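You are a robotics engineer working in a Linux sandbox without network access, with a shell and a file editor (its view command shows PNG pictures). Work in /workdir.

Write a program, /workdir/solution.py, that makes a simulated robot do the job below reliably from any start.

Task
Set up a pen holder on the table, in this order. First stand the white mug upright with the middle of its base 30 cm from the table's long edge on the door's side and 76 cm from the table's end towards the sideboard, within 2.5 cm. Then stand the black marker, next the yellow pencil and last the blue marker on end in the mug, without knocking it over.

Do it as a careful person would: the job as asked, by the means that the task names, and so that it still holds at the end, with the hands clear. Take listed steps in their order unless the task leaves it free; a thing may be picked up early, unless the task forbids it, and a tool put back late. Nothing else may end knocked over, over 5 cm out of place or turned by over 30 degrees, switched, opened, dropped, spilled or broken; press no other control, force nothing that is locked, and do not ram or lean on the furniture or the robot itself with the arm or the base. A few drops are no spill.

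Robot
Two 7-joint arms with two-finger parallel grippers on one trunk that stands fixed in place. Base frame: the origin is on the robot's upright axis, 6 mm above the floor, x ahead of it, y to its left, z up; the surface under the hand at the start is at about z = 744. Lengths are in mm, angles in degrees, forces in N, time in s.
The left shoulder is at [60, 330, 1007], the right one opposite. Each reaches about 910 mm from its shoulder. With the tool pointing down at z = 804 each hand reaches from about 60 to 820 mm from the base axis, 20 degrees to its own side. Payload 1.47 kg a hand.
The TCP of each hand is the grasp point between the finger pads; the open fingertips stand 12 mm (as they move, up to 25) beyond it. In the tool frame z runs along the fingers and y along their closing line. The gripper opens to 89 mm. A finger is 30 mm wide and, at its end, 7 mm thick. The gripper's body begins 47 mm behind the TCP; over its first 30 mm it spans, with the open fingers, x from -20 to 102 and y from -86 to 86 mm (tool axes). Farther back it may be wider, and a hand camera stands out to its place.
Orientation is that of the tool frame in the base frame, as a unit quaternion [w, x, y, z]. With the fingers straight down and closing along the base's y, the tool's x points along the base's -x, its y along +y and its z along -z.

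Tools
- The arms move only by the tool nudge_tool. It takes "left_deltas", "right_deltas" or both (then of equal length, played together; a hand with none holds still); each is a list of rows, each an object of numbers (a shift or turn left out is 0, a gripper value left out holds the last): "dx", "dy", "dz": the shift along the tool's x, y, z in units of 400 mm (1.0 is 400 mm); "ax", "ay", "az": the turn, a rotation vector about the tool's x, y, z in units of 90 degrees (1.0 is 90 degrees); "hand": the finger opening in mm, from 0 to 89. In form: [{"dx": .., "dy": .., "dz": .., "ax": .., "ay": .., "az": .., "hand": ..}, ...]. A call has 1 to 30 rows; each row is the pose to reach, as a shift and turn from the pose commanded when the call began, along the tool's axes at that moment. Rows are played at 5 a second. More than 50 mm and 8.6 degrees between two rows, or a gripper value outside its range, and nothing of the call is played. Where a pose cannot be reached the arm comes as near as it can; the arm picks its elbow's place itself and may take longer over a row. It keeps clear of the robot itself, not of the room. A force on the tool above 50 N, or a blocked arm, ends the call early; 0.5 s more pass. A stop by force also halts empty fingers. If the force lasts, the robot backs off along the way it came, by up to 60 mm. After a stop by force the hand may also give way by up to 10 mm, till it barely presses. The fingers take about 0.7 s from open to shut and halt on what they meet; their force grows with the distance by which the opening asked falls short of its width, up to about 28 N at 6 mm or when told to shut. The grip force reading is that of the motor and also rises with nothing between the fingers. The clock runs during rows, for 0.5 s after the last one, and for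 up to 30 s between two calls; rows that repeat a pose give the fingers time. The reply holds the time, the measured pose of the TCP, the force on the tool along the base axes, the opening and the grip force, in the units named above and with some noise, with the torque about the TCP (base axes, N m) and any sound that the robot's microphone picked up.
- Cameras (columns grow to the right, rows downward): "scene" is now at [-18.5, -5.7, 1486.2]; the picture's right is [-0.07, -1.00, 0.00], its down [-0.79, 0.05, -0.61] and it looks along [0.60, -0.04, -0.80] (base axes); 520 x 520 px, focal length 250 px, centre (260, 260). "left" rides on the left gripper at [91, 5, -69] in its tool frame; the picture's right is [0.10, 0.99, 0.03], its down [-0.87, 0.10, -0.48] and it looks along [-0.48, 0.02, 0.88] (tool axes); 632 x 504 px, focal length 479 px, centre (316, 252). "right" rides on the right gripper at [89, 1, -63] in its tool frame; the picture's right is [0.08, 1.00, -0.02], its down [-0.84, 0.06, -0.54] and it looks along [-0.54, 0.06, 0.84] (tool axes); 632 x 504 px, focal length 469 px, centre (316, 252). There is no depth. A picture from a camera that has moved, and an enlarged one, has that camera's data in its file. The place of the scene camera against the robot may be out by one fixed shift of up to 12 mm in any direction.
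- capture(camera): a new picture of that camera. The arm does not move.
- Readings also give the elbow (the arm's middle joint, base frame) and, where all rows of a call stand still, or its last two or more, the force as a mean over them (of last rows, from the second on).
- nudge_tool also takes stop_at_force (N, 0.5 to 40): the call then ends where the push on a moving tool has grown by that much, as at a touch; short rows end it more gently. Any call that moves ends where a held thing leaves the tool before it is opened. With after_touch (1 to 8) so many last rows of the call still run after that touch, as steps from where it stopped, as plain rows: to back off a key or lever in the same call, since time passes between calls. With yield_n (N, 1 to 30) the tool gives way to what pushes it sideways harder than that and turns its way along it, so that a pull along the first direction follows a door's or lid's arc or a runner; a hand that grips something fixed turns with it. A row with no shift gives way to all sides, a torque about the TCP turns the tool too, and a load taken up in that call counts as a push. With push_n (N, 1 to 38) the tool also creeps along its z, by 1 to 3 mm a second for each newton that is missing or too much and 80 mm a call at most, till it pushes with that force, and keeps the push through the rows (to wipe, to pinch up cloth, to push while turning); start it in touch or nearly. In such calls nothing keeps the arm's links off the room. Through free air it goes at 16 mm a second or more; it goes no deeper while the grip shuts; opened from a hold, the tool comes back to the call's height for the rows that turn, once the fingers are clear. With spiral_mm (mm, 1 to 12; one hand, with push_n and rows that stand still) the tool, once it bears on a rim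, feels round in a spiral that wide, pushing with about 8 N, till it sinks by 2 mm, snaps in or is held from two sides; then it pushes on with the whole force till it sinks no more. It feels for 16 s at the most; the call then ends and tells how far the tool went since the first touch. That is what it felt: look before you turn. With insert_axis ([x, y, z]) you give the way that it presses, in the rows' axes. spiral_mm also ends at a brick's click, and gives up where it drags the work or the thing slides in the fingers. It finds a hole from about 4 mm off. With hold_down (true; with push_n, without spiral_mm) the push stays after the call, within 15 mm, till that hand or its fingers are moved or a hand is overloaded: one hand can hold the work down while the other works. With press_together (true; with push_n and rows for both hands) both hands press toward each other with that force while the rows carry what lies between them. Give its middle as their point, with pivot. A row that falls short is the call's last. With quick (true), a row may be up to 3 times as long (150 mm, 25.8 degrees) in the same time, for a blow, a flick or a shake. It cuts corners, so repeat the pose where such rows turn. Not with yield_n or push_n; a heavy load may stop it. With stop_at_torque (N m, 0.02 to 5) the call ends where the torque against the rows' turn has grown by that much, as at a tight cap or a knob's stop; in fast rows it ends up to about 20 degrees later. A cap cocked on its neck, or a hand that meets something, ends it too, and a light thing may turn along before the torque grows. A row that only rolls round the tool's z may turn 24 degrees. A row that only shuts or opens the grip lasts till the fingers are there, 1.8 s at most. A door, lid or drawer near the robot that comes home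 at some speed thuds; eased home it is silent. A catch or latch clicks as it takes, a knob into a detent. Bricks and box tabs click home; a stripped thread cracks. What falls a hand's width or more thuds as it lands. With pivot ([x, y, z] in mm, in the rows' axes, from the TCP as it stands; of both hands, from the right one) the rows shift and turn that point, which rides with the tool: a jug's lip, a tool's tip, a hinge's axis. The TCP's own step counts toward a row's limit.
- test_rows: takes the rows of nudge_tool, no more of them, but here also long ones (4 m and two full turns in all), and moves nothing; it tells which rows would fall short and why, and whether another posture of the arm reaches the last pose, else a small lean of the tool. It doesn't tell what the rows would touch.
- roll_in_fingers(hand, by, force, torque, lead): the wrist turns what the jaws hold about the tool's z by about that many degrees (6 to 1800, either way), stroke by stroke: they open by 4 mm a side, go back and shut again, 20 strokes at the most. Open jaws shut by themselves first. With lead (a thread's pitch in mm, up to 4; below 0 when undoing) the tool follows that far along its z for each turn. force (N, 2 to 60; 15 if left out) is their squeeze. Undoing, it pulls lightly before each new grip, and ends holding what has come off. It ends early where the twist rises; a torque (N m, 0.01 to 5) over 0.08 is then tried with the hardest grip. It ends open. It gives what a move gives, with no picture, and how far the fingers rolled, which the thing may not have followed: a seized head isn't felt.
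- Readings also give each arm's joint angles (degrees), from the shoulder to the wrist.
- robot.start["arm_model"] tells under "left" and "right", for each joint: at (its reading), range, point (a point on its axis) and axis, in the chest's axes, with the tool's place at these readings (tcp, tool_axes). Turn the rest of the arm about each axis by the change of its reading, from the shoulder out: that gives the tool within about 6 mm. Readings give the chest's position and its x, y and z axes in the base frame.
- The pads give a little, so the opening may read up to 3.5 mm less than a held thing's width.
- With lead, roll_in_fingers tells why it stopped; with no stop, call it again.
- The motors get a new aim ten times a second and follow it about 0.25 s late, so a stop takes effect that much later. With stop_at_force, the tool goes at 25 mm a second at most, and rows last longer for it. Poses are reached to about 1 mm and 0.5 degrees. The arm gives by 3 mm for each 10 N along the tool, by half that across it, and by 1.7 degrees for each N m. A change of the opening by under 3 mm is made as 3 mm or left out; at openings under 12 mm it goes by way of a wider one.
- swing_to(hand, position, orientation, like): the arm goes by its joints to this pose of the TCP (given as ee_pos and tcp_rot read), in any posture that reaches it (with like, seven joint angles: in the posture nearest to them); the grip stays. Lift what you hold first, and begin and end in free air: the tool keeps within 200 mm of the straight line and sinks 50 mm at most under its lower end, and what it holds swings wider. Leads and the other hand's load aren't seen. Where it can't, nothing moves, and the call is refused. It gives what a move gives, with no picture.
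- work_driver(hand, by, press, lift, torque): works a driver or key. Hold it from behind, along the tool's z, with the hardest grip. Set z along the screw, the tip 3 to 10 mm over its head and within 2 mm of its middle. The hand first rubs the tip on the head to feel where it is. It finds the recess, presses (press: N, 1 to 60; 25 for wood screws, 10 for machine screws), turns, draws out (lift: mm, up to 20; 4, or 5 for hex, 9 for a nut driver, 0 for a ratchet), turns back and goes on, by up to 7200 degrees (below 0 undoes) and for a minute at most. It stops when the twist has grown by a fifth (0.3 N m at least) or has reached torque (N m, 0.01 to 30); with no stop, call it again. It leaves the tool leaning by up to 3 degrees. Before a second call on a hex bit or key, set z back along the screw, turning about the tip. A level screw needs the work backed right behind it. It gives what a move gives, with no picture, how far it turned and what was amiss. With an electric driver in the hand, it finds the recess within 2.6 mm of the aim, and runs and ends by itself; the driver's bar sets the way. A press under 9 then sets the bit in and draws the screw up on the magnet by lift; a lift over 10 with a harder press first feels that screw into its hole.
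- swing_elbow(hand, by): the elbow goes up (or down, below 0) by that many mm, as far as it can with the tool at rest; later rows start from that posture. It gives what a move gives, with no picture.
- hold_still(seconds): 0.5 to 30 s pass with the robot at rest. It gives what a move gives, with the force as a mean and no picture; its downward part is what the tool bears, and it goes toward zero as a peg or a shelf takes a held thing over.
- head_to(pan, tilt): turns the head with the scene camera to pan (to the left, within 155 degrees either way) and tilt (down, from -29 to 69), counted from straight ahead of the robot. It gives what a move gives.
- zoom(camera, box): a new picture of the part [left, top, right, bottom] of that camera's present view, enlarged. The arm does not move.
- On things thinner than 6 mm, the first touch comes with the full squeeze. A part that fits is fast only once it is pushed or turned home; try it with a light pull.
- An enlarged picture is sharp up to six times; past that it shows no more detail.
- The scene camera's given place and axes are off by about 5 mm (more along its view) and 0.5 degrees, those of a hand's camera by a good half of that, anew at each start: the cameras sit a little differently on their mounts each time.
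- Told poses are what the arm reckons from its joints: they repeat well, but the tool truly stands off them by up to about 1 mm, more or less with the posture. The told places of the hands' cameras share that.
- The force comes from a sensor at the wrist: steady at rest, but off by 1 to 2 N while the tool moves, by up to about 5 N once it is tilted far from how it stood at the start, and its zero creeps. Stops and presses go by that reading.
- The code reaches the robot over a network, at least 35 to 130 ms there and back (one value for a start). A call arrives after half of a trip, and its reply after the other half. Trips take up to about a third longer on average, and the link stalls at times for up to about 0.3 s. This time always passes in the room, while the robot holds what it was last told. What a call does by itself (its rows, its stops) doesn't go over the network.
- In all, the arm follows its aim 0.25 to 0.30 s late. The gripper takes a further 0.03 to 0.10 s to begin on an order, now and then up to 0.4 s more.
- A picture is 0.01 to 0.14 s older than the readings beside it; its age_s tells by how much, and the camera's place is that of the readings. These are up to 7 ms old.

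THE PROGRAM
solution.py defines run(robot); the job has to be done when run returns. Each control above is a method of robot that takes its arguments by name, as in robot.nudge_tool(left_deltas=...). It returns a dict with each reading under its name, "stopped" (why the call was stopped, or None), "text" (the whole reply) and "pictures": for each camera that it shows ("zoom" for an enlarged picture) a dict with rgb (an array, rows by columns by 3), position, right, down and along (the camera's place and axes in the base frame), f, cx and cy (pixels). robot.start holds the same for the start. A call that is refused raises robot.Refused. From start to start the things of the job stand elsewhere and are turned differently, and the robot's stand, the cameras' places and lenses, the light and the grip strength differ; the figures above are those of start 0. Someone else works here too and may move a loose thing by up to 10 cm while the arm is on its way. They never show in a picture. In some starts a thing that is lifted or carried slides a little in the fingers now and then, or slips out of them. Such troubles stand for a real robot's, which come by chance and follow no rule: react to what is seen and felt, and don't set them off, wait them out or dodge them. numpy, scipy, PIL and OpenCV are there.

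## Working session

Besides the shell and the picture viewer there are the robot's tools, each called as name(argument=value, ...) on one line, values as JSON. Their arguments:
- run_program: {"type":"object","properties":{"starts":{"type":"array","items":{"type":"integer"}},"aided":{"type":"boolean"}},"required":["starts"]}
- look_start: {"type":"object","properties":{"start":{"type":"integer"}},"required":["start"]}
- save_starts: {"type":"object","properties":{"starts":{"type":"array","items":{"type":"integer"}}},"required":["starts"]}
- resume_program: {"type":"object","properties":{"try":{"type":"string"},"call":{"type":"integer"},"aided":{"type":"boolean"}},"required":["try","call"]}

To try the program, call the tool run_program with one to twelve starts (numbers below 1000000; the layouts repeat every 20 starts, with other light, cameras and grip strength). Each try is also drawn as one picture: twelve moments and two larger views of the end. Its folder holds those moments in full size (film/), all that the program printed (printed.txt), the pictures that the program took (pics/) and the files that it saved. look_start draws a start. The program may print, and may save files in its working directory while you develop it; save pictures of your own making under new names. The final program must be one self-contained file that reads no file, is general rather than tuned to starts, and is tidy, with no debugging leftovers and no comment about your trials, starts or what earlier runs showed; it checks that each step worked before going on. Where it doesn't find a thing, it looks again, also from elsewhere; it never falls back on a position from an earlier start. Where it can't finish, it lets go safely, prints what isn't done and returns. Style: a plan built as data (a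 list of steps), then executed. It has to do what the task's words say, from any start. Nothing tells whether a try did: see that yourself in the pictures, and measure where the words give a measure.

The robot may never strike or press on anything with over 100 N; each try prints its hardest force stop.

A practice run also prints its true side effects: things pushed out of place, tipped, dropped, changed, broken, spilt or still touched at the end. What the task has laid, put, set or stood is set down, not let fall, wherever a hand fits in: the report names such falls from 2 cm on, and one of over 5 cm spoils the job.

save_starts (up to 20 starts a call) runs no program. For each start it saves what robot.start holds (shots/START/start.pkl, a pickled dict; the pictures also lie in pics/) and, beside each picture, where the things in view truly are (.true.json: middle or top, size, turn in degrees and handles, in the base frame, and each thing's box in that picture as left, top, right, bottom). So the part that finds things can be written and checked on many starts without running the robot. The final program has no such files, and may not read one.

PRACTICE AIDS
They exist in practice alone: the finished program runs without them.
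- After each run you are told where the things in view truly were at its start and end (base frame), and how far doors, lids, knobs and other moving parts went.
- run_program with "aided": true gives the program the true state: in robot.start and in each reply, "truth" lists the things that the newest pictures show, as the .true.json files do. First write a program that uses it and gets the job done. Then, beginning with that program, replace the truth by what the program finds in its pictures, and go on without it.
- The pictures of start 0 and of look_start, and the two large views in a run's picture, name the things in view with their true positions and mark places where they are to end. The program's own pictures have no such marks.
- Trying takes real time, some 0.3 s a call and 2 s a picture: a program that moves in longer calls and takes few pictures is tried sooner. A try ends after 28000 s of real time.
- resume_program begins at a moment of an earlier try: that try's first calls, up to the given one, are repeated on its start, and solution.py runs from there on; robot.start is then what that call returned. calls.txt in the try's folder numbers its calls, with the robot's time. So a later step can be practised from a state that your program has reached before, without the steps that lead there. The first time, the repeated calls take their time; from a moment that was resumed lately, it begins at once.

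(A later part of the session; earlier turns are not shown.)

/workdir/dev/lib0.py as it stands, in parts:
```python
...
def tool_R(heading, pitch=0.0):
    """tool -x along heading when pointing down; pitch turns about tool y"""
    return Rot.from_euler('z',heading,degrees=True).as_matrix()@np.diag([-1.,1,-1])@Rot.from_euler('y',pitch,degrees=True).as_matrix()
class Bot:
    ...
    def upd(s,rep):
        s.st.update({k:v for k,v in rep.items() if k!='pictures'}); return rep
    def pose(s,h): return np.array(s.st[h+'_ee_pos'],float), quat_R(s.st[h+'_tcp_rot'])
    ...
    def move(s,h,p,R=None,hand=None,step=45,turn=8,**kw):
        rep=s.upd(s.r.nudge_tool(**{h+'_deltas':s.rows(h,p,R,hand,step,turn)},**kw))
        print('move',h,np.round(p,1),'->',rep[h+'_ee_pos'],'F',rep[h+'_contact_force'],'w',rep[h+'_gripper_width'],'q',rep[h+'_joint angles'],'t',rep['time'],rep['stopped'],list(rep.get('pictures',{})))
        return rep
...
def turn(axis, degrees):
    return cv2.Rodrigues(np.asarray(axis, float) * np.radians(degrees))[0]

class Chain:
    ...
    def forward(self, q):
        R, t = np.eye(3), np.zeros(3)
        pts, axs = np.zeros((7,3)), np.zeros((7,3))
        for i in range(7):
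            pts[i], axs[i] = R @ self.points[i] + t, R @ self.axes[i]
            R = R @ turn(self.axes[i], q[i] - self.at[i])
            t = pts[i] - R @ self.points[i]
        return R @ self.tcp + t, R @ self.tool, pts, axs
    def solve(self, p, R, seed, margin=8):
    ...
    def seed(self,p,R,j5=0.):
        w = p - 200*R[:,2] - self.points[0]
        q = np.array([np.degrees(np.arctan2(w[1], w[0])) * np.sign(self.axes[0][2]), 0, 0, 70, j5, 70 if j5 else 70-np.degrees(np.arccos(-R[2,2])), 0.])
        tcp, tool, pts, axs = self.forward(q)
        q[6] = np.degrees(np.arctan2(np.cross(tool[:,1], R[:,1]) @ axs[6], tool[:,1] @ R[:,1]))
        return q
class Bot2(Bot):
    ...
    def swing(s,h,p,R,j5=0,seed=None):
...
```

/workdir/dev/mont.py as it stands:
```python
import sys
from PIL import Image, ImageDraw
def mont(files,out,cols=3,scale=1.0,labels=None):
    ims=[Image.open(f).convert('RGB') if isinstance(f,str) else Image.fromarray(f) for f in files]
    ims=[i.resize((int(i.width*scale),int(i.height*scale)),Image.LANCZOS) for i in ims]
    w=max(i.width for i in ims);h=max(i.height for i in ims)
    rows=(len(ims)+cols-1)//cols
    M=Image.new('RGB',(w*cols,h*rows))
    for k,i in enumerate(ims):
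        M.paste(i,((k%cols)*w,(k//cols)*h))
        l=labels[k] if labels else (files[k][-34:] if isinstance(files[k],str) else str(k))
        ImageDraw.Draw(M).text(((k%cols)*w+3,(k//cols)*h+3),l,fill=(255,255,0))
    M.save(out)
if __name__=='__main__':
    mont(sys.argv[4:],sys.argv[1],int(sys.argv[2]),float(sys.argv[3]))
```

run_program(starts=[0,1,2,3,4,5,6,7,8,9], aided=true)

```text
start 0: the program ran to its end; ended at 13 s after 11 calls; force stops 0; side effects: none; picture: runs/004_start0/film.png
truly, at the start (base frame, mm): enamel mug middle [486.0, -273.0, 784.0], turned -11.0 degrees; table top top [807.0, -67.0, 744.0], turned -92.0 degrees; marker pen middle [429.0, 256.0, 753.0], turned -33.0 degrees; pencil middle [486.0, -23.0, 748.0], turned 0.0 degrees; marker pen middle [363.0, -284.0, 753.0], turned -100.0 degrees
truly, at the end (base frame, mm): enamel mug middle [486.0, -273.0, 784.0], turned -11.0 degrees; table top top [807.0, -67.0, 744.0], turned -92.0 degrees; marker pen middle [429.0, 256.0, 753.0], turned -33.0 degrees; pencil middle [486.0, -23.0, 748.0], turned 0.0 degrees; marker pen middle [363.0, -284.0, 753.0], turned -100.0 degrees; dial middle [719.0, -227.0, 792.0], turned to 0.0 degrees (shut 0.0, open 355.0); sanding block middle [667.0, 381.0, 759.0], turned -75.0 degrees; kitchen timer middle [719.0, -227.0, 762.0], turned -69.0 degrees; long gas lighter middle [628.0, -416.0, 755.0], turned -93.0 degrees; lighter gas slide middle [646.0, -390.0, 767.0], slid to 0.1 (shut 0.0, open 12.0); lighter trigger middle [628.0, -396.0, 754.0], slid to -0.0 (shut 0.0, open 8.0); pliers middle [757.0, 220.0, 752.0], turned 25.0 degrees; safety goggles middle [681.0, 578.0, 783.0], turned -77.0 degrees
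truly, parts that move: lighter trigger slides from 0 (shut) to 8 (open) mm: -0 at the start, -0 to -0 on the way, -0 at the end; lighter gas slide slides from 0 (shut) to 12 (open) mm: 0.1 at the start, 0.1 to 0.1 on the way, 0.1 at the end; dial turns from 0 (shut) to 355 (open) degrees: 0 at the start, 0 to 0 on the way, 0 at the end
swing right [ 420.  -651.1 1048.9] [-44. -20.  -0. 136.  16.  33. -21.] -> [420.2, -651.4, 1048.6] q [-42.5, -20.3, -1.5, 136.4, 15.2, 32.9, -20.2] dt 3.2 None
swing left [ 280.  600. 1060.] [-51. -25.  -0. 126.  -0.  79.  -1.] -> [279.6, 600.1, 1060.1] q [-49.7, -25.7, -1.0, 126.4, -0.4, 79.1, -0.5] dt 3.6 None
swing left [ 474.7  241.7 1025.5] [ 14. -30.   0. 146.  -8.  36.  13.] -> [474.5, 241.7, 1025.4] q [12.9, -30.2, 0.7, 146.1, -7.6, 36.0, 12.7] dt 2.6 None
swing right [ 479.6 -190.  1028.9] [ 21. -27.   0. 145. -20.  32.  40.] -> [478.9, -189.3, 1028.8] q [22.4, -27.6, -0.8, 145.1, -20.7, 32.7, 40.4] dt 2.4 None

start 1: the program ran to its end; ended at 13 s after 11 calls; force stops 0; side effects: none; picture: runs/004_start1/film.png
truly, at the start (base frame, mm): enamel mug middle [584.0, -281.0, 787.0], turned 8.0 degrees; table top top [857.0, -148.0, 747.0], turned -97.0 degrees; marker pen middle [477.0, 144.0, 756.0], turned 83.0 degrees; pencil middle [621.0, 145.0, 751.0], turned 25.0 degrees; marker pen middle [556.0, -24.0, 756.0], turned 171.0 degrees
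truly, at the end (base frame, mm): enamel mug middle [584.0, -281.0, 787.0], turned 8.0 degrees; table top top [857.0, -148.0, 747.0], turned -97.0 degrees; marker pen middle [477.0, 144.0, 756.0], turned 83.0 degrees; pencil middle [621.0, 145.0, 751.0], turned 25.0 degrees; marker pen middle [556.0, -24.0, 756.0], turned 171.0 degrees; dial middle [729.0, -281.0, 795.0], turned to 0.0 degrees (shut 0.0, open 355.0); kitchen timer middle [729.0, -281.0, 764.0], turned -111.0 degrees; sanding block middle [719.0, 317.0, 762.0], turned -29.0 degrees; long gas lighter middle [614.0, -513.0, 758.0], turned -97.0 degrees; lighter gas slide middle [633.0, -489.0, 770.0], slid to 0.1 (shut 0.0, open 12.0); safety goggles middle [740.0, 481.0, 787.0], turned -32.0 degrees; lighter trigger middle [615.0, -493.0, 757.0], slid to -0.0 (shut 0.0, open 8.0); pliers middle [781.0, 143.0, 754.0], turned 35.0 degrees
truly, parts that move: lighter trigger slides from 0 (shut) to 8 (open) mm: -0 at the start, -0 to -0 on the way, -0 at the end; lighter gas slide slides from 0 (shut) to 12 (open) mm: 0.1 at the start, 0.1 to 0.1 on the way, 0.1 at the end; dial turns from 0 (shut) to 355 (open) degrees: 0 at the start, 0 to 0 on the way, 0 at the end
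swing right [ 419.2 -660.8 1041.7] [-44. -20.  -0. 139.  15.  28. -26.] -> [419.3, -661.5, 1041.2] q [-43.1, -19.8, -1.0, 138.6, 14.6, 27.4, -26.0] dt 3.2 None
swing left [ 280.  600. 1060.] [-51. -25.  -0. 126.  -0.  79.  -1.] -> [279.9, 600.3, 1060.0] q [-50.0, -25.2, -0.8, 125.9, -0.2, 79.6, -0.6] dt 3.5 None
swing left [ 474.9  224.3 1029.4] [ 15. -30.   0. 146.  -6.  34.  18.] -> [475.3, 223.6, 1029.4] q [14.6, -30.2, 0.9, 146.3, -5.9, 34.1, 17.4] dt 2.6 None
swing right [ 483.7 -198.8 1021.7] [ 21. -27.   0. 146. -26.  30.  39.] -> [483.7, -198.3, 1021.6] q [19.4, -27.0, 1.3, 146.4, -25.4, 30.4, 38.2] dt 2.4 None

start 2: the program ran to its end; ended at 14 s after 11 calls; force stops 0; side effects: none; picture: runs/004_start2/film.png
truly, at the start (base frame, mm): enamel mug middle [632.0, -214.0, 793.0], turned 9.0 degrees; table top top [885.0, 16.0, 754.0], turned -87.0 degrees; marker pen middle [525.0, 35.0, 763.0], turned 118.0 degrees; pencil middle [793.0, 251.0, 757.0], turned -175.0 degrees; marker pen middle [486.0, -173.0, 763.0], turned -36.0 degrees; ruler middle [565.0, -541.0, 755.0], turned -90.0 degrees; pliers middle [741.0, 305.0, 761.0], turned -2.0 degrees
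truly, at the end (base frame, mm): enamel mug middle [632.0, -214.0, 793.0], turned 9.0 degrees; table top top [885.0, 16.0, 754.0], turned -87.0 degrees; marker pen middle [525.0, 35.0, 763.0], turned 118.0 degrees; pencil middle [793.0, 251.0, 757.0], turned -175.0 degrees; marker pen middle [486.0, -173.0, 763.0], turned -36.0 degrees; dial middle [756.0, -183.0, 801.0], turned to 0.0 degrees (shut 0.0, open 355.0); pliers middle [741.0, 305.0, 761.0], turned -2.0 degrees; kitchen timer middle [756.0, -183.0, 771.0], turned -55.0 degrees; lighter trigger middle [699.0, -369.0, 763.0], slid to -0.0 (shut 0.0, open 8.0); lighter gas slide middle [717.0, -371.0, 777.0], slid to 0.1 (shut 0.0, open 12.0); long gas lighter middle [691.0, -388.0, 764.0], turned -115.0 degrees; sanding block middle [703.0, 421.0, 768.0], turned -35.0 degrees; ruler middle [565.0, -541.0, 755.0], turned -90.0 degrees
truly, parts that move: dial turns from 0 (shut) to 355 (open) degrees: 0 at the start, 0 to 0 on the way, 0 at the end; lighter trigger slides from 0 (shut) to 8 (open) mm: -0 at the start, -0 to -0 on the way, -0 at the end; lighter gas slide slides from 0 (shut) to 12 (open) mm: 0.1 at the start, 0.1 to 0.1 on the way, 0.1 at the end
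swing right [ 421.2 -657.6 1044.7] [-44. -19.  -0. 137.  14.  31. -24.] -> [421.2, -657.7, 1044.7] q [-42.5, -19.4, -1.4, 136.6, 13.1, 31.0, -22.9] dt 3.8 None
swing left [ 280.  600. 1060.] [-51. -26.  -0. 126.  -0.  79.  -1.] -> [279.7, 600.4, 1059.5] q [-50.1, -25.5, -0.6, 126.2, -0.4, 79.3, -0.6] dt 3.6 None
swing left [ 482.2  221.3 1024.7] [ 16. -29.   0. 147. -13.  32.  27.] -> [482.6, 221.0, 1024.9] q [15.4, -28.5, 1.0, 146.2, -12.4, 32.1, 26.6] dt 2.6 None
swing right [ 483.9 -195.  1024.7] [ 21. -27.   0. 145. -22.  32.  37.] -> [483.8, -194.7, 1024.5] q [20.3, -26.5, 0.6, 145.0, -21.6, 32.0, 36.8] dt 2.3 None

start 3: the program ran to its end; ended at 13 s after 11 calls; force stops 0; side effects: none; picture: runs/004_start3/film.png
truly, at the start (base frame, mm): enamel mug middle [415.0, -98.0, 796.0], turned -8.0 degrees; table top top [814.0, -24.0, 756.0], turned -92.0 degrees; marker pen middle [615.0, 155.0, 766.0], turned 1.0 degrees; pencil middle [479.0, 220.0, 760.0], turned 166.0 degrees; marker pen middle [516.0, 40.0, 766.0], turned -45.0 degrees; sanding block middle [637.0, 438.0, 771.0], turned -43.0 degrees
truly, at the end (base frame, mm): enamel mug middle [415.0, -98.0, 796.0], turned -8.0 degrees; table top top [814.0, -24.0, 756.0], turned -92.0 degrees; marker pen middle [615.0, 155.0, 766.0], turned 1.0 degrees; pencil middle [479.0, 220.0, 760.0], turned 166.0 degrees; marker pen middle [516.0, 40.0, 766.0], turned -45.0 degrees; long gas lighter middle [593.0, -397.0, 767.0], turned -105.0 degrees; lighter gas slide middle [616.0, -375.0, 780.0], slid to 0.1 (shut 0.0, open 12.0); lighter trigger middle [597.0, -376.0, 766.0], slid to -0.0 (shut 0.0, open 8.0); dial middle [771.0, -168.0, 804.0], turned to 0.0 degrees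 (shut 0.0, open 355.0); pliers middle [736.0, 282.0, 764.0], turned -18.0 degrees; sanding block middle [637.0, 438.0, 771.0], turned -43.0 degrees; kitchen timer middle [771.0, -168.0, 774.0], turned -119.0 degrees; ruler middle [464.0, -514.0, 758.0], turned -92.0 degrees
truly, parts that move: lighter trigger slides from 0 (shut) to 8 (open) mm: -0 at the start, -0 to -0 on the way, -0 at the end; lighter gas slide slides from 0 (shut) to 12 (open) mm: 0.1 at the start, 0.1 to 0.1 on the way, 0.1 at the end; kitchen scale tare button slides from 0 (shut) to 2 (open) mm: -0 at the start, -0 to -0 on the way, -0 at the end; dial turns from 0 (shut) to 355 (open) degrees: 0 at the start, 0 to 0 on the way, 0 at the end
swing right [ 423.5 -659.6 1044.5] [-45. -19.  -0. 136.  21.  32. -34.] -> [423.4, -659.6, 1044.9] q [-46.3, -18.6, 1.1, 135.7, 22.4, 32.3, -34.2] dt 2.9 None
swing left [ 280.  600. 1060.] [-51. -25.  -0. 126.  -0.  79.  -1.] -> [279.6, 600.2, 1059.8] q [-49.3, -25.3, -1.3, 126.0, -0.5, 79.6, -0.3] dt 3.9 None
swing left [ 475.6  225.4 1029.1] [ 16. -30.   0. 145. -10.  36.  26.] -> [475.2, 224.8, 1029.6] q [15.1, -29.8, 1.0, 145.6, -9.8, 35.3, 26.1] dt 2.6 None
swing right [ 486.8 -195.6 1024.5] [ 19. -27.   0. 147. -17.  28.  28.] -> [486.5, -195.2, 1024.6] q [19.2, -27.1, 0.3, 146.6, -17.3, 28.1, 28.7] dt 2.2 None

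start 4: the program ran to its end; ended at 13 s after 11 calls; force stops 0; side effects: none; picture: runs/004_start4/film.png
truly, at the start (base frame, mm): enamel mug middle [478.0, -205.0, 787.0], turned 21.0 degrees; table top top [865.0, 128.0, 747.0], turned -84.0 degrees; marker pen middle [486.0, 461.0, 756.0], turned 21.0 degrees; pencil middle [613.0, 440.0, 751.0], turned -77.0 degrees; marker pen middle [505.0, 105.0, 756.0], turned -5.0 degrees
truly, at the end (base frame, mm): enamel mug middle [478.0, -205.0, 787.0], turned 21.0 degrees; table top top [865.0, 128.0, 747.0], turned -84.0 degrees; marker pen middle [486.0, 461.0, 756.0], turned 21.0 degrees; pencil middle [613.0, 440.0, 751.0], turned -77.0 degrees; marker pen middle [505.0, 105.0, 756.0], turned -5.0 degrees; lighter gas slide middle [709.0, -221.0, 770.0], slid to 0.1 (shut 0.0, open 12.0); lighter trigger middle [693.0, -230.0, 757.0], slid to -0.0 (shut 0.0, open 8.0); long gas lighter middle [699.0, -250.0, 758.0], turned -77.0 degrees; ruler middle [584.0, -405.0, 749.0], turned -84.0 degrees; dial middle [808.0, -47.0, 795.0], turned to 0.0 degrees (shut 0.0, open 355.0); kitchen timer middle [808.0, -47.0, 764.0], turned -139.0 degrees
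truly, parts that move: lighter gas slide slides from 0 (shut) to 12 (open) mm: 0.1 at the start, 0.1 to 0.1 on the way, 0.1 at the end; lighter trigger slides from 0 (shut) to 8 (open) mm: -0 at the start, -0 to -0 on the way, -0 at the end; dial turns from 0 (shut) to 355 (open) degrees: 0 at the start, 0 to 0 on the way, 0 at the end
swing right [ 414.5 -657.7 1046.4] [-44. -20.  -0. 136.  11.  33. -23.] -> [414.7, -657.4, 1046.2] q [-42.8, -19.9, -1.4, 135.9, 10.1, 33.5, -21.7] dt 3.1 None
swing left [ 280.  600. 1060.] [-51. -26.  -0. 126.  -0.  79.  -1.] -> [279.7, 600.4, 1060.3] q [-50.3, -25.6, -0.5, 126.2, -0.1, 79.2, -0.8] dt 3.7 None
swing left [ 479.7  231.4 1029.8] [ 17. -29.   0. 145. -18.  36.  34.] -> [479.7, 231.1, 1029.6] q [15.5, -29.0, 1.2, 145.1, -17.5, 35.9, 33.2] dt 2.4 None
swing right [ 478.1 -198.4 1026.4] [ 21. -27.   0. 144. -22.  36.  35.] -> [477.8, -198.0, 1025.9] q [20.7, -27.1, 0.7, 144.2, -21.3, 35.4, 35.1] dt 2.3 None

start 5: the program ran to its end; ended at 13 s after 11 calls; force stops 0; side effects: none; picture: runs/004_start5/film.png
truly, at the start (base frame, mm): enamel mug middle [565.0, -303.0, 793.0], turned -10.0 degrees; table top top [846.0, -138.0, 753.0], turned -96.0 degrees; marker pen middle [416.0, -63.0, 762.0], turned 76.0 degrees; pencil middle [598.0, 256.0, 757.0], turned 13.0 degrees; marker pen middle [446.0, -366.0, 762.0], turned -102.0 degrees
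truly, at the end (base frame, mm): enamel mug middle [565.0, -303.0, 793.0], turned -10.0 degrees; table top top [846.0, -138.0, 753.0], turned -96.0 degrees; marker pen middle [416.0, -63.0, 762.0], turned 76.0 degrees; pencil middle [598.0, 256.0, 757.0], turned 13.0 degrees; marker pen middle [446.0, -366.0, 762.0], turned -102.0 degrees; dial middle [731.0, -290.0, 800.0], turned to 0.0 degrees (shut 0.0, open 355.0); pliers middle [743.0, 205.0, 760.0], turned 16.0 degrees; kitchen timer middle [731.0, -290.0, 770.0], turned -61.0 degrees; sanding block middle [746.0, 331.0, 768.0], turned -61.0 degrees; long gas lighter middle [594.0, -501.0, 763.0], turned -97.0 degrees; lighter gas slide middle [613.0, -476.0, 776.0], slid to 0.1 (shut 0.0, open 12.0); lighter trigger middle [595.0, -480.0, 763.0], slid to -0.0 (shut 0.0, open 8.0); safety goggles middle [765.0, 514.0, 792.0], turned -81.0 degrees; ruler middle [489.0, -560.0, 754.0], turned -123.0 degrees
truly, parts that move: lighter trigger slides from 0 (shut) to 8 (open) mm: -0 at the start, -0 to -0 on the way, -0 at the end; lighter gas slide slides from 0 (shut) to 12 (open) mm: 0.1 at the start, 0.1 to 0.1 on the way, 0.1 at the end; dial turns from 0 (shut) to 355 (open) degrees: 0 at the start, 0 to 0 on the way, 0 at the end
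swing right [ 412.2 -659.4 1044. ] [-48. -19.  -0. 134.  25.  38. -39.] -> [412.0, -659.5, 1044.0] q [-48.2, -18.5, 0.3, 134.1, 25.8, 38.1, -39.5] dt 3.4 None
swing left [ 280.  600. 1060.] [-51. -26.   0. 126.   0.  79.  -1.] -> [279.9, 600.5, 1060.1] q [-50.4, -25.5, -0.4, 126.1, 0.0, 79.3, -0.5] dt 3.5 None
swing left [ 481.3  232.6 1020.8] [ 16. -29.   0. 148. -24.  31.  39.] -> [481.1, 232.6, 1021.1] q [15.7, -29.5, 0.7, 148.2, -23.7, 31.1, 38.8] dt 2.4 None
swing right [ 477.  -201.1 1024. ] [ 18. -29.   0. 148.  -8.  29.  19.] -> [477.3, -200.9, 1024.0] q [17.2, -29.2, 0.9, 148.0, -6.7, 29.0, 18.2] dt 2.4 None

start 6: the program ran to its end; ended at 13 s after 11 calls; force stops 0; side effects: none; picture: runs/004_start6/film.png
truly, at the start (base frame, mm): enamel mug middle [484.0, -226.0, 795.0], turned 23.0 degrees; table top top [823.0, 68.0, 755.0], turned -86.0 degrees; marker pen middle [554.0, 152.0, 764.0], turned -89.0 degrees; pencil middle [437.0, 79.0, 759.0], turned 146.0 degrees; marker pen middle [598.0, -181.0, 764.0], turned 101.0 degrees
truly, at the end (base frame, mm): enamel mug middle [484.0, -226.0, 795.0], turned 23.0 degrees; table top top [823.0, 68.0, 755.0], turned -86.0 degrees; marker pen middle [554.0, 152.0, 764.0], turned -89.0 degrees; pencil middle [437.0, 79.0, 759.0], turned 146.0 degrees; marker pen middle [598.0, -181.0, 764.0], turned 101.0 degrees; lighter trigger middle [635.0, -321.0, 765.0], slid to -0.0 (shut 0.0, open 8.0); lighter gas slide middle [653.0, -325.0, 778.0], slid to 0.1 (shut 0.0, open 12.0); long gas lighter middle [626.0, -339.0, 765.0], turned -119.0 degrees; dial middle [727.0, -87.0, 803.0], turned to 0.0 degrees (shut 0.0, open 355.0); sanding block middle [631.0, 448.0,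 770.0], turned -40.0 degrees; pliers middle [732.0, 348.0, 762.0], turned 17.0 degrees; ruler middle [460.0, -472.0, 756.0], turned -86.0 degrees; kitchen timer middle [727.0, -87.0, 772.0], turned -89.0 degrees
truly, parts that move: lighter trigger slides from 0 (shut) to 8 (open) mm: -0 at the start, -0 to -0 on the way, -0 at the end; lighter gas slide slides from 0 (shut) to 12 (open) mm: 0.1 at the start, 0.1 to 0.1 on the way, 0.1 at the end; dial turns from 0 (shut) to 355 (open) degrees: 0 at the start, 0 to 0 on the way, 0 at the end
swing right [ 403.6 -666.6 1055.3] [-47. -18.  -0. 130.  12.  44. -30.] -> [403.2, -667.0, 1055.7] q [-44.7, -17.8, -2.5, 129.7, 11.4, 43.3, -29.2] dt 3.2 None
swing left [ 280.  600. 1060.] [-51. -25.  -0. 126.  -0.  79.  -1.] -> [279.9, 600.2, 1059.9] q [-50.4, -25.7, -0.4, 126.4, -0.2, 79.1, -0.8] dt 3.6 None
swing left [ 478.5  226.6 1027.8] [ 16. -30.   0. 148. -12.  31.  23.] -> [479.0, 226.0, 1027.6] q [14.8, -30.4, 0.8, 147.8, -11.0, 30.9, 22.9] dt 2.8 None
swing right [ 473.2 -211.6 1035.3] [ 19. -28.   0. 141. -11.  42.  20.] -> [472.3, -211.3, 1035.7] q [17.6, -27.8, 1.2, 141.3, -10.7, 41.5, 19.5] dt 2.2 None

start 7: the program ran to its end; ended at 13 s after 11 calls; force stops 0; side effects: none; picture: runs/004_start7/film.png
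truly, at the start (base frame, mm): enamel mug middle [448.0, -322.0, 784.0], turned 7.0 degrees; table top top [809.0, -39.0, 744.0], turned -90.0 degrees; marker pen middle [407.0, 240.0, 753.0], turned -12.0 degrees; pencil middle [539.0, 311.0, 747.0], turned -57.0 degrees; marker pen middle [445.0, -75.0, 753.0], turned 19.0 degrees; sanding block middle [651.0, 409.0, 759.0], turned -50.0 degrees
truly, at the end (base frame, mm): enamel mug middle [448.0, -322.0, 784.0], turned 7.0 degrees; table top top [809.0, -39.0, 744.0], turned -90.0 degrees; marker pen middle [407.0, 240.0, 753.0], turned -12.0 degrees; pencil middle [539.0, 311.0, 747.0], turned -57.0 degrees; marker pen middle [445.0, -75.0, 753.0], turned 19.0 degrees; long gas lighter middle [623.0, -401.0, 754.0], turned -87.0 degrees; lighter gas slide middle [638.0, -373.0, 767.0], slid to 0.1 (shut 0.0, open 12.0); lighter trigger middle [621.0, -380.0, 754.0], slid to -0.0 (shut 0.0, open 8.0); sanding block middle [651.0, 409.0, 759.0], turned -50.0 degrees; dial middle [758.0, -225.0, 791.0], turned to 0.0 degrees (shut 0.0, open 355.0); kitchen timer middle [758.0, -225.0, 761.0], turned -99.0 degrees; pliers middle [758.0, 256.0, 751.0], turned 28.0 degrees; broken-off ring pull middle [702.0, 479.0, 746.0], turned -18.0 degrees; ruler middle [475.0, -539.0, 745.0], turned -90.0 degrees
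truly, parts that move: lighter trigger slides from 0 (shut) to 8 (open) mm: -0 at the start, -0 to -0 on the way, -0 at the end; lighter gas slide slides from 0 (shut) to 12 (open) mm: 0.1 at the start, 0.1 to 0.1 on the way, 0.1 at the end; dial turns from 0 (shut) to 355 (open) degrees: 0 at the start, 0 to 0 on the way, 0 at the end
swing right [ 420.8 -657.2 1041.7] [-46. -19.  -0. 137.  25.  32. -36.] -> [421.1, -657.5, 1041.7] q [-44.5, -18.8, -1.0, 136.3, 24.5, 32.5, -35.1] dt 3.2 None
swing left [ 280.  600. 1060.] [-51. -25.   0. 126.  -0.  79.  -1.] -> [280.3, 599.7, 1059.9] q [-50.0, -25.3, -0.7, 126.0, -0.3, 79.6, -0.4] dt 3.6 None
swing left [ 479.   242.7 1027.5] [ 14. -30.   0. 146. -12.  34.  16.] -> [478.9, 242.0, 1027.6] q [13.1, -30.0, 0.9, 146.4, -11.3, 34.4, 16.2] dt 2.4 None
swing right [ 483.3 -194.9 1021.7] [ 19. -28.   0. 148. -15.  26.  28.] -> [483.0, -194.3, 1021.1] q [19.0, -28.0, 0.1, 148.6, -15.1, 25.6, 28.3] dt 2.3 None

start 8: the program ran to its end; ended at 13 s after 11 calls; force stops 0; side effects: none; picture: runs/004_start8/film.png
truly, at the start (base frame, mm): enamel mug middle [537.0, -170.0, 798.0], turned 22.0 degrees; table top top [827.0, 131.0, 758.0], turned -83.0 degrees; marker pen middle [609.0, 228.0, 767.0], turned 18.0 degrees; pencil middle [451.0, 486.0, 762.0], turned 167.0 degrees; marker pen middle [514.0, 40.0, 767.0], turned 98.0 degrees
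truly, at the end (base frame, mm): enamel mug middle [537.0, -170.0, 798.0], turned 22.0 degrees; table top top [827.0, 131.0, 758.0], turned -83.0 degrees; marker pen middle [609.0, 228.0, 767.0], turned 18.0 degrees; pencil middle [451.0, 486.0, 762.0], turned 167.0 degrees; marker pen middle [514.0, 40.0, 767.0], turned 98.0 degrees; long gas lighter middle [671.0, -285.0, 769.0], turned -73.0 degrees; lighter gas slide middle [679.0, -255.0, 781.0], slid to 0.1 (shut 0.0, open 12.0); ruler middle [533.0, -378.0, 760.0], turned -54.0 degrees; lighter trigger middle [663.0, -266.0, 768.0], slid to -0.0 (shut 0.0, open 8.0); dial middle [717.0, -67.0, 806.0], turned to 0.0 degrees (shut 0.0, open 355.0); kitchen timer middle [717.0, -67.0, 775.0], turned -57.0 degrees; pliers middle [680.0, 445.0, 766.0], turned 6.0 degrees; sanding block middle [604.0, 549.0, 773.0], turned -85.0 degrees
truly, parts that move: lighter gas slide slides from 0 (shut) to 12 (open) mm: 0.1 at the start, 0.1 to 0.1 on the way, 0.1 at the end; lighter trigger slides from 0 (shut) to 8 (open) mm: -0 at the start, -0 to -0 on the way, -0 at the end; dial turns from 0 (shut) to 355 (open) degrees: 0 at the start, 0 to 0 on the way, 0 at the end
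swing right [ 407.4 -647.6 1049.1] [-44. -20.  -0. 133.   8.  41. -15.] -> [407.2, -648.4, 1048.8] q [-44.4, -20.0, 0.1, 133.2, 8.3, 40.9, -15.1] dt 3.3 None
swing left [ 280.  600. 1060.] [-51. -25.  -0. 126.  -0.  79.  -1.] -> [279.9, 600.9, 1059.5] q [-50.0, -25.2, -0.8, 126.0, -0.2, 79.5, -0.8] dt 3.4 None
swing left [ 471.4  237.  1030.2] [ 15. -29.   0. 143. -10.  41.  19.] -> [470.9, 236.7, 1030.0] q [14.4, -29.4, 0.9, 143.4, -9.7, 40.7, 18.7] dt 2.4 None
swing right [ 466.9 -193.3 1029.1] [ 23. -27.   0. 141. -16.  42.  37.] -> [466.2, -192.6, 1029.3] q [21.6, -26.9, 1.2, 141.2, -15.7, 42.4, 36.6] dt 2.3 None

start 9: the program ran to its end; ended at 13 s after 11 calls; force stops 0; side effects: none; picture: runs/004_start9/film.png
truly, at the start (base frame, mm): enamel mug middle [575.0, -255.0, 786.0], turned 8.0 degrees; table top top [869.0, -4.0, 746.0], turned -91.0 degrees; marker pen middle [546.0, 0.0, 756.0], turned 75.0 degrees; pencil middle [500.0, 237.0, 750.0], turned -104.0 degrees; marker pen middle [460.0, -182.0, 756.0], turned 119.0 degrees
truly, at the end (base frame, mm): enamel mug middle [575.0, -255.0, 786.0], turned 8.0 degrees; table top top [869.0, -4.0, 746.0], turned -91.0 degrees; marker pen middle [546.0, 0.0, 756.0], turned 75.0 degrees; pencil middle [500.0, 237.0, 750.0], turned -104.0 degrees; marker pen middle [460.0, -182.0, 756.0], turned 119.0 degrees; long gas lighter middle [669.0, -442.0, 757.0], turned -80.0 degrees; lighter gas slide middle [681.0, -413.0, 770.0], slid to 0.1 (shut 0.0, open 12.0); lighter trigger middle [664.0, -422.0, 756.0], slid to -0.0 (shut 0.0, open 8.0); pliers middle [754.0, 282.0, 754.0], turned 28.0 degrees; sanding block middle [682.0, 428.0, 761.0], turned -68.0 degrees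; dial middle [816.0, -203.0, 794.0], turned to 0.0 degrees (shut 0.0, open 355.0); ruler middle [562.0, -496.0, 748.0], turned -100.0 degrees; kitchen timer middle [816.0, -203.0, 764.0], turned -158.0 degrees
truly, parts that move: lighter gas slide slides from 0 (shut) to 12 (open) mm: 0.1 at the start, 0.1 to 0.1 on the way, 0.1 at the end; lighter trigger slides from 0 (shut) to 8 (open) mm: -0 at the start, -0 to -0 on the way, -0 at the end; dial turns from 0 (shut) to 355 (open) degrees: 0 at the start, 0 to 0 on the way, 0 at the end
swing right [ 413.5 -669.8 1044.6] [-45. -20.  -0. 139.  16.  27. -29.] -> [413.3, -670.0, 1044.3] q [-43.2, -20.0, -2.1, 139.0, 15.2, 26.3, -29.1] dt 3.3 None
swing left [ 280.  600. 1060.] [-51. -25.  -0. 126.  -0.  79.  -1.] -> [279.8, 600.1, 1059.9] q [-49.6, -25.3, -1.0, 126.0, -0.4, 79.5, -0.4] dt 3.6 None
swing left [ 476.2  221.  1026.2] [ 16. -30.   0. 147. -12.  32.  26.] -> [476.2, 221.1, 1026.2] q [15.6, -30.1, 1.0, 147.3, -11.5, 32.2, 25.3] dt 2.3 None
swing right [ 483.3 -209.4 1024.6] [ 19. -28.   0. 148. -27.  30.  37.] -> [483.3, -209.2, 1024.9] q [19.5, -28.5, -0.2, 147.5, -27.1, 29.8, 37.1] dt 2.2 None
```

```bash
cd /workdir; ls runs/004_start0/pics | grep png | tr '\n' ' '; python3 dev/mont.py dev/m1.png 5 0.6 runs/004_start?/pics/004_right.png 2>&1 | tail -1
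```

```text
000_left.png 000_right.png 000_scene.png 005_right.png 006_scene.png 007_zoom.png 008_zoom.png 010_left.png 012_right.png FileNotFoundError: [Errno 2] No such file or directory: 'runs/004_start?/pics/004_right.png'
```

```bash
cd /workdir && python3 dev/mont.py dev/m1.png 5 0.55 runs/004_start?/pics/005_right.png runs/004_start?/pics/010_left.png; python3 dev/mont.py dev/m2.png 4 0.8 runs/004_start{2,4,8,5}/pics/00[78]_zoom.png
```

```text
(no output)
```

View /workdir/dev/m1.png

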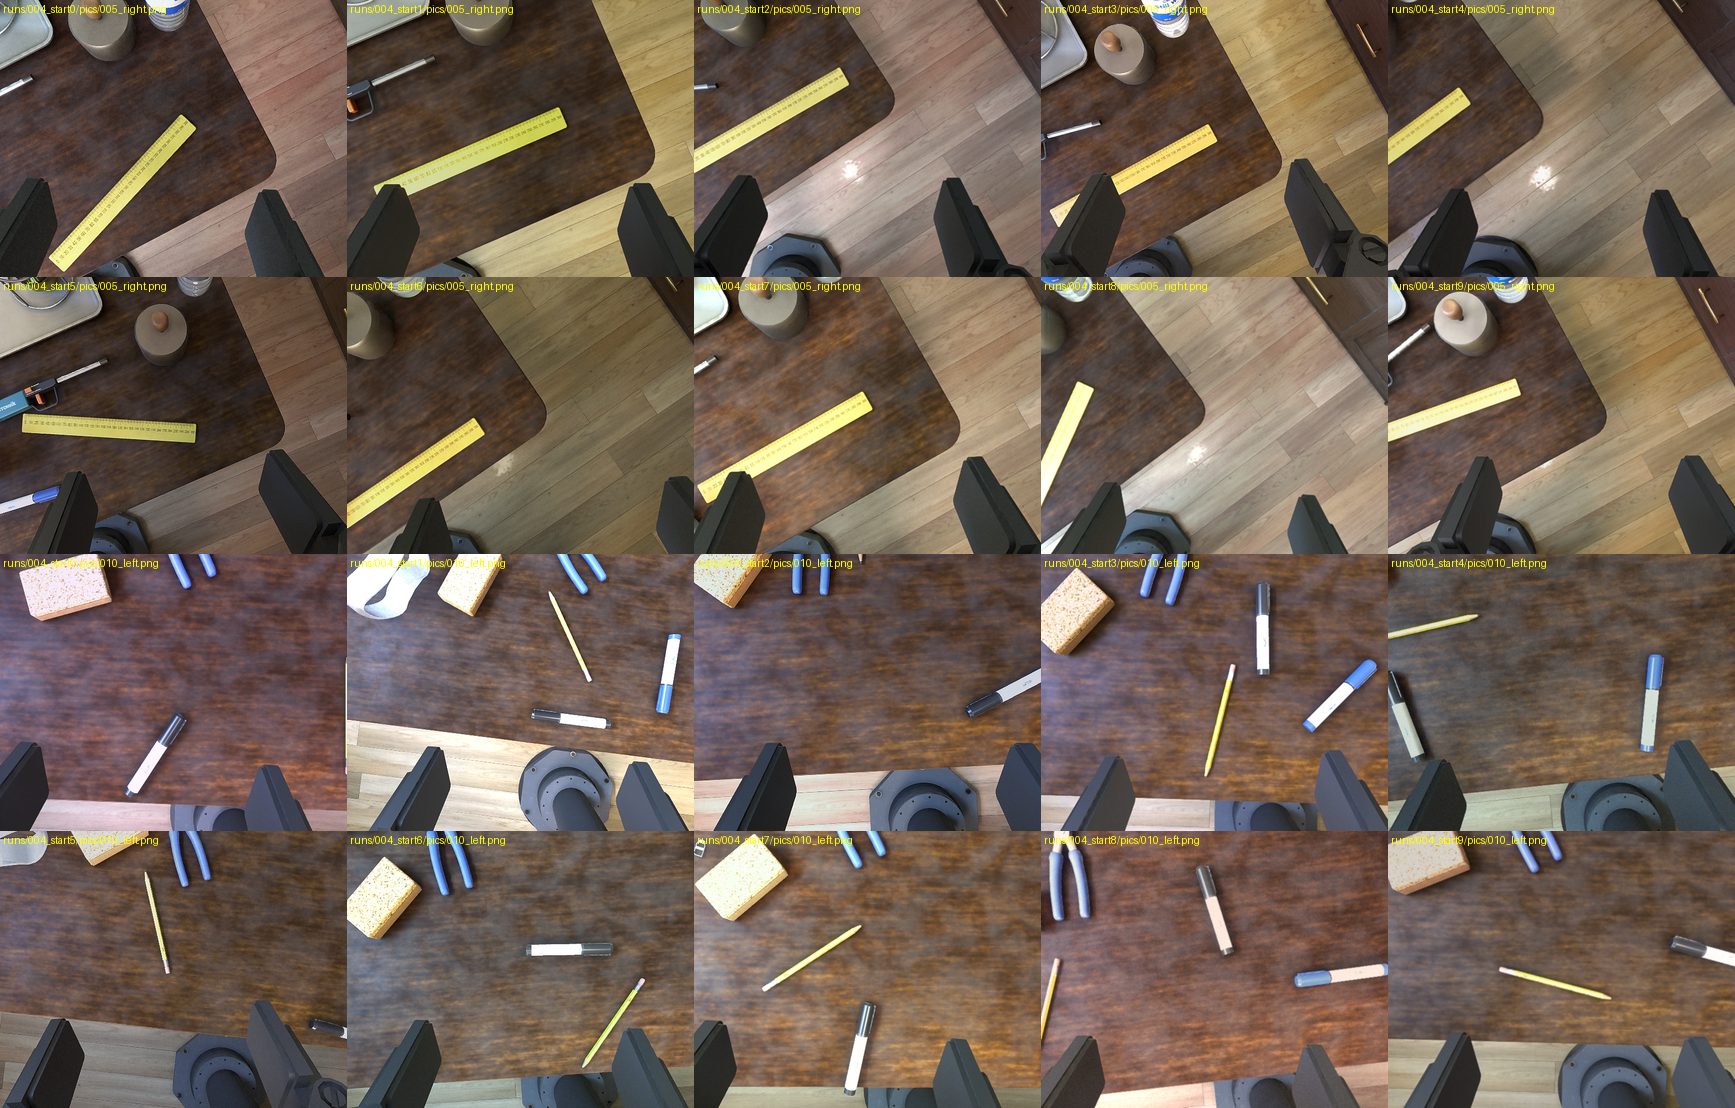

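View /workdir/dev/m2.png

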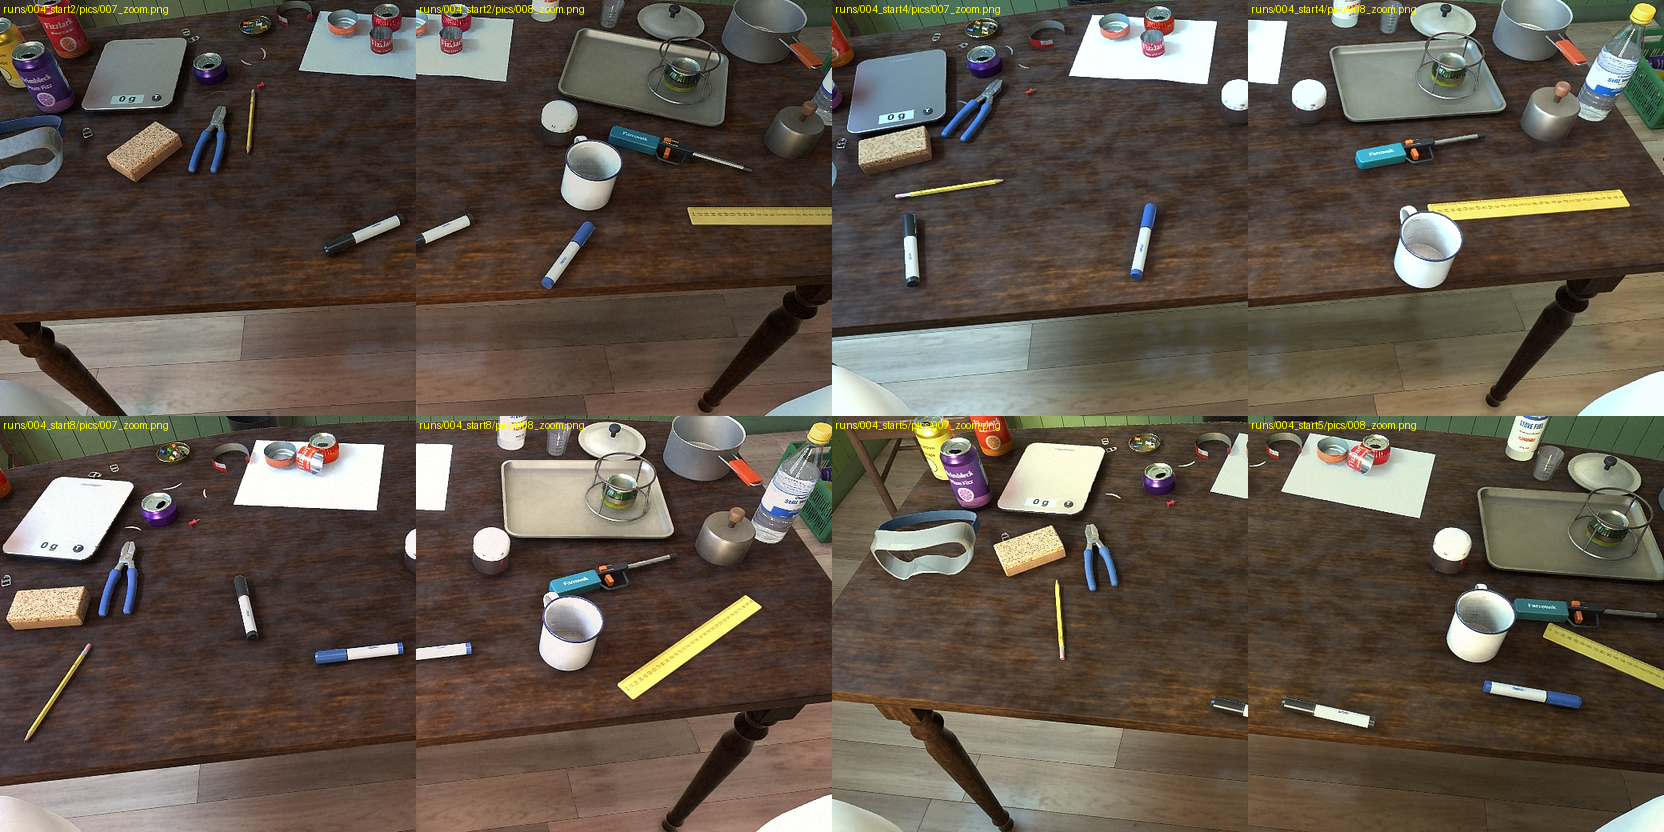

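```bash
cd /workdir && cp dev/lib0.py solution.py; cat >> solution.py <<'E'
import sys
Z=np.array([0,0,1.])
def hv(a): return np.array([np.cos(np.radians(a)),np.sin(np.radians(a)),0])
def grasp_R(head,al):
    u=hv(head);c,s=np.cos(np.radians(al)),np.sin(np.radians(al))
    z=-Z*c+u*s;x=u*c+Z*s
    return np.c_[x,np.cross(z,x),z]
def run(robot):
    sys.stdout=open('log.txt','w',buffering=1)
    b=Bot2(robot)
    def tr():
        r=b.upd(robot.zoom(camera='scene',box=[200,160,340,300]))
        print([(t['name'],t['centre'],t['tilt'],t['foot_top_z']) for t in r['truth'] if t['name'] in('enamel mug','pencil','marker pen')])
    def grip(h,w):
        r=b.upd(robot.nudge_tool(**{h+'_deltas':[{'hand':w}]*2})); print('grip',r[h+'_gripper_width'],r[h+'_gripper_force'],r[h+'_contact_force'],r[h+'_ee_pos'],r['stopped'])
    T=744
    b.swing('left',[280,600,1060],tool_R(180+50))
    m=np.array([470.3,-270,T]);g=np.array([642,-61,T])
    R=grasp_R(15,20); off=hv(105)*41+Z*(80-5)-hv(15)*3
    b.swing('right',m+off+Z*70,R)
    grip('right',30); robot.capture(camera='right')
    b.move('right',m+off,R,stop_at_force=4)
    grip('right',0); tr()
    print(robot.hold_still(seconds=1)['right_contact_force'])
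    b.move('right',m+off+Z*35,R,step=10); tr(); robot.capture(camera='right')
    r=robot.hold_still(seconds=1); print(r['right_contact_force'],r['right_moment'])
    b.move('right',g+off+Z*35,R,step=20); tr()
    b.move('right',g+off-Z*6,R,step=2,stop_at_force=3); tr()
    grip('right',30); b.move('right',g+off+Z*90,R); tr()
    t=[t for t in b.st['truth'] if t['name']=='enamel mug'][0]
    g=np.r_[t['centre'][:2],T]-16*hv(t['yaw'])
    b.swing('right',g+hv(-120)*230+Z*200,grasp_R(60,85))
    for c,yaw,L,rad,al,hold,phi,psi in (([429,256],-33,135,8.5,30,112,-20,-80),([486,-23],0,172,3.6,25,135,-140,-80)):
        h='left';u=hv(yaw);R=grasp_R(yaw,al)
        foot=np.r_[c,T+rad]+u*L/2; at=foot-u*hold
        corner=np.array([-12,0,22.]); p=at-Z*(rad-3)-R@corner
        b.swing(h,p+Z*90,R); grip(h,30); robot.capture(camera=h)
        b.move(h,p+Z*12,R,step=25); robot.capture(camera=h)
        b.move(h,p-Z*6,R,step=1.5,stop_at_force=3); print('touch dz',b.pose(h)[0]-p)
        grip(h,0); robot.capture(camera=h)
        p0,R0=b.pose(h); ft=R0.T@(foot-p0); ft[1]=0
        b.move(h,p+Z*200,R,step=25); tr(); robot.capture(camera=h)
        th=12
        Ri=turn(np.cross(Z,hv(phi)),th)@grasp_R(psi+180,al-90)
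        f=g+hv(phi)*(39-rad-3-73*np.tan(np.radians(th)))+Z*7
        pi=f-Ri@ft
        ch=b.ch[h]
        qs=[ch.solve(pi+Z*150,Ri,ch.seed(pi+Z*150,Ri,j)) for j in(0,90,-90)]; print(qs)
        q=max([q for q in qs if q is not None],key=lambda q:ch.forward(q)[2][5,2])
        b.swing(h,pi+Z*200,Ri,seed=q); tr()
        b.move(h,pi+Z*100,Ri,step=25); robot.capture(camera=h); robot.capture(camera='right')
        b.move(h,pi+Z*20,Ri,stop_at_force=3)
        b.move(h,pi-Z*10,Ri,step=2,stop_at_force=2); print('floor dz',b.pose(h)[0]-pi); tr(); robot.capture(camera=h); robot.capture(camera='right')
        grip(h,2*rad+14); tr()
        b.move(h,b.pose(h)[0]-Ri[:,2]*60,Ri,step=15); tr()
        b.move(h,b.pose(h)[0]-Ri[:,2]*30+Z*120,Ri)
        robot.hold_still(seconds=15); tr(); robot.capture(camera='right')
E
```

```text
(no output)
```

run_program(starts=[0], aided=true)

```text
start 0: the program ran to its end; ended at 125 s after 78 calls; force stops 0; side effects: none; picture: runs/005_start0/film.png
truly, at the start (base frame, mm): enamel mug middle [486.0, -273.0, 784.0], turned -11.0 degrees; table top top [807.0, -67.0, 744.0], turned -92.0 degrees; marker pen middle [429.0, 256.0, 753.0], turned -33.0 degrees; pencil middle [486.0, -23.0, 748.0], turned 0.0 degrees; marker pen middle [363.0, -284.0, 753.0], turned -100.0 degrees
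truly, at the end (base frame, mm): enamel mug middle [655.0, -58.0, 784.0], turned -8.0 degrees; table top top [807.0, -67.0, 744.0], turned -92.0 degrees; marker pen middle [667.0, -65.0, 815.0], turned 160.0 degrees; pencil middle [621.0, -71.0, 812.0], turned 49.0 degrees; marker pen middle [363.0, -284.0, 753.0], turned -100.0 degrees; dial middle [719.0, -227.0, 792.0], turned to 0.0 degrees (shut 0.0, open 355.0); long gas lighter middle [628.0, -416.0, 755.0], turned -93.0 degrees; kitchen timer middle [719.0, -227.0, 762.0], turned -69.0 degrees; steel baking tray middle [788.0, -451.0, 752.0], turned -92.0 degrees; ruler middle [413.0, -566.0, 746.0], turned -72.0 degrees; pliers middle [757.0, 220.0, 752.0], turned 25.0 degrees; wire pot stand middle [785.0, -519.0, 784.0], turned -92.0 degrees; finished can stove middle [785.0, -519.0, 770.0], turned -72.0 degrees; push pin middle [841.0, 157.0, 749.0], turned 33.0 degrees
truly, parts that move: lighter trigger slides from 0 (shut) to 8 (open) mm: -0 at the start, -0 to -0 on the way, -0 at the end; lighter gas slide slides from 0 (shut) to 12 (open) mm: 0.1 at the start, 0.1 to 0.1 on the way, 0.1 at the end; dial turns from 0 (shut) to 355 (open) degrees: 0 at the start, 0 to 0 on the way, 0 at the end; red strip turns from 0 (shut) to -41 (open) degrees: -0.3 at the start, -0.3 to -0.3 on the way, -0.3 at the end; red strip turns from 0 (shut) to -41 (open) degrees: -0.2 at the start, -0.2 to -0.2 on the way, -0.2 at the end; red strip turns from 0 (shut) to -41 (open) degrees: 0.1 at the start, 0.1 to 0.1 on the way, 0.1 at the end; red strip turns from 0 (shut) to -41 (open) degrees: -0.2 at the start, -0.2 to -0.2 on the way, -0.2 at the end; red strip turns from 0 (shut) to -41 (open) degrees: -0.2 at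 the start, -0.2 to -0.2 on the way, -0.2 at the end
```

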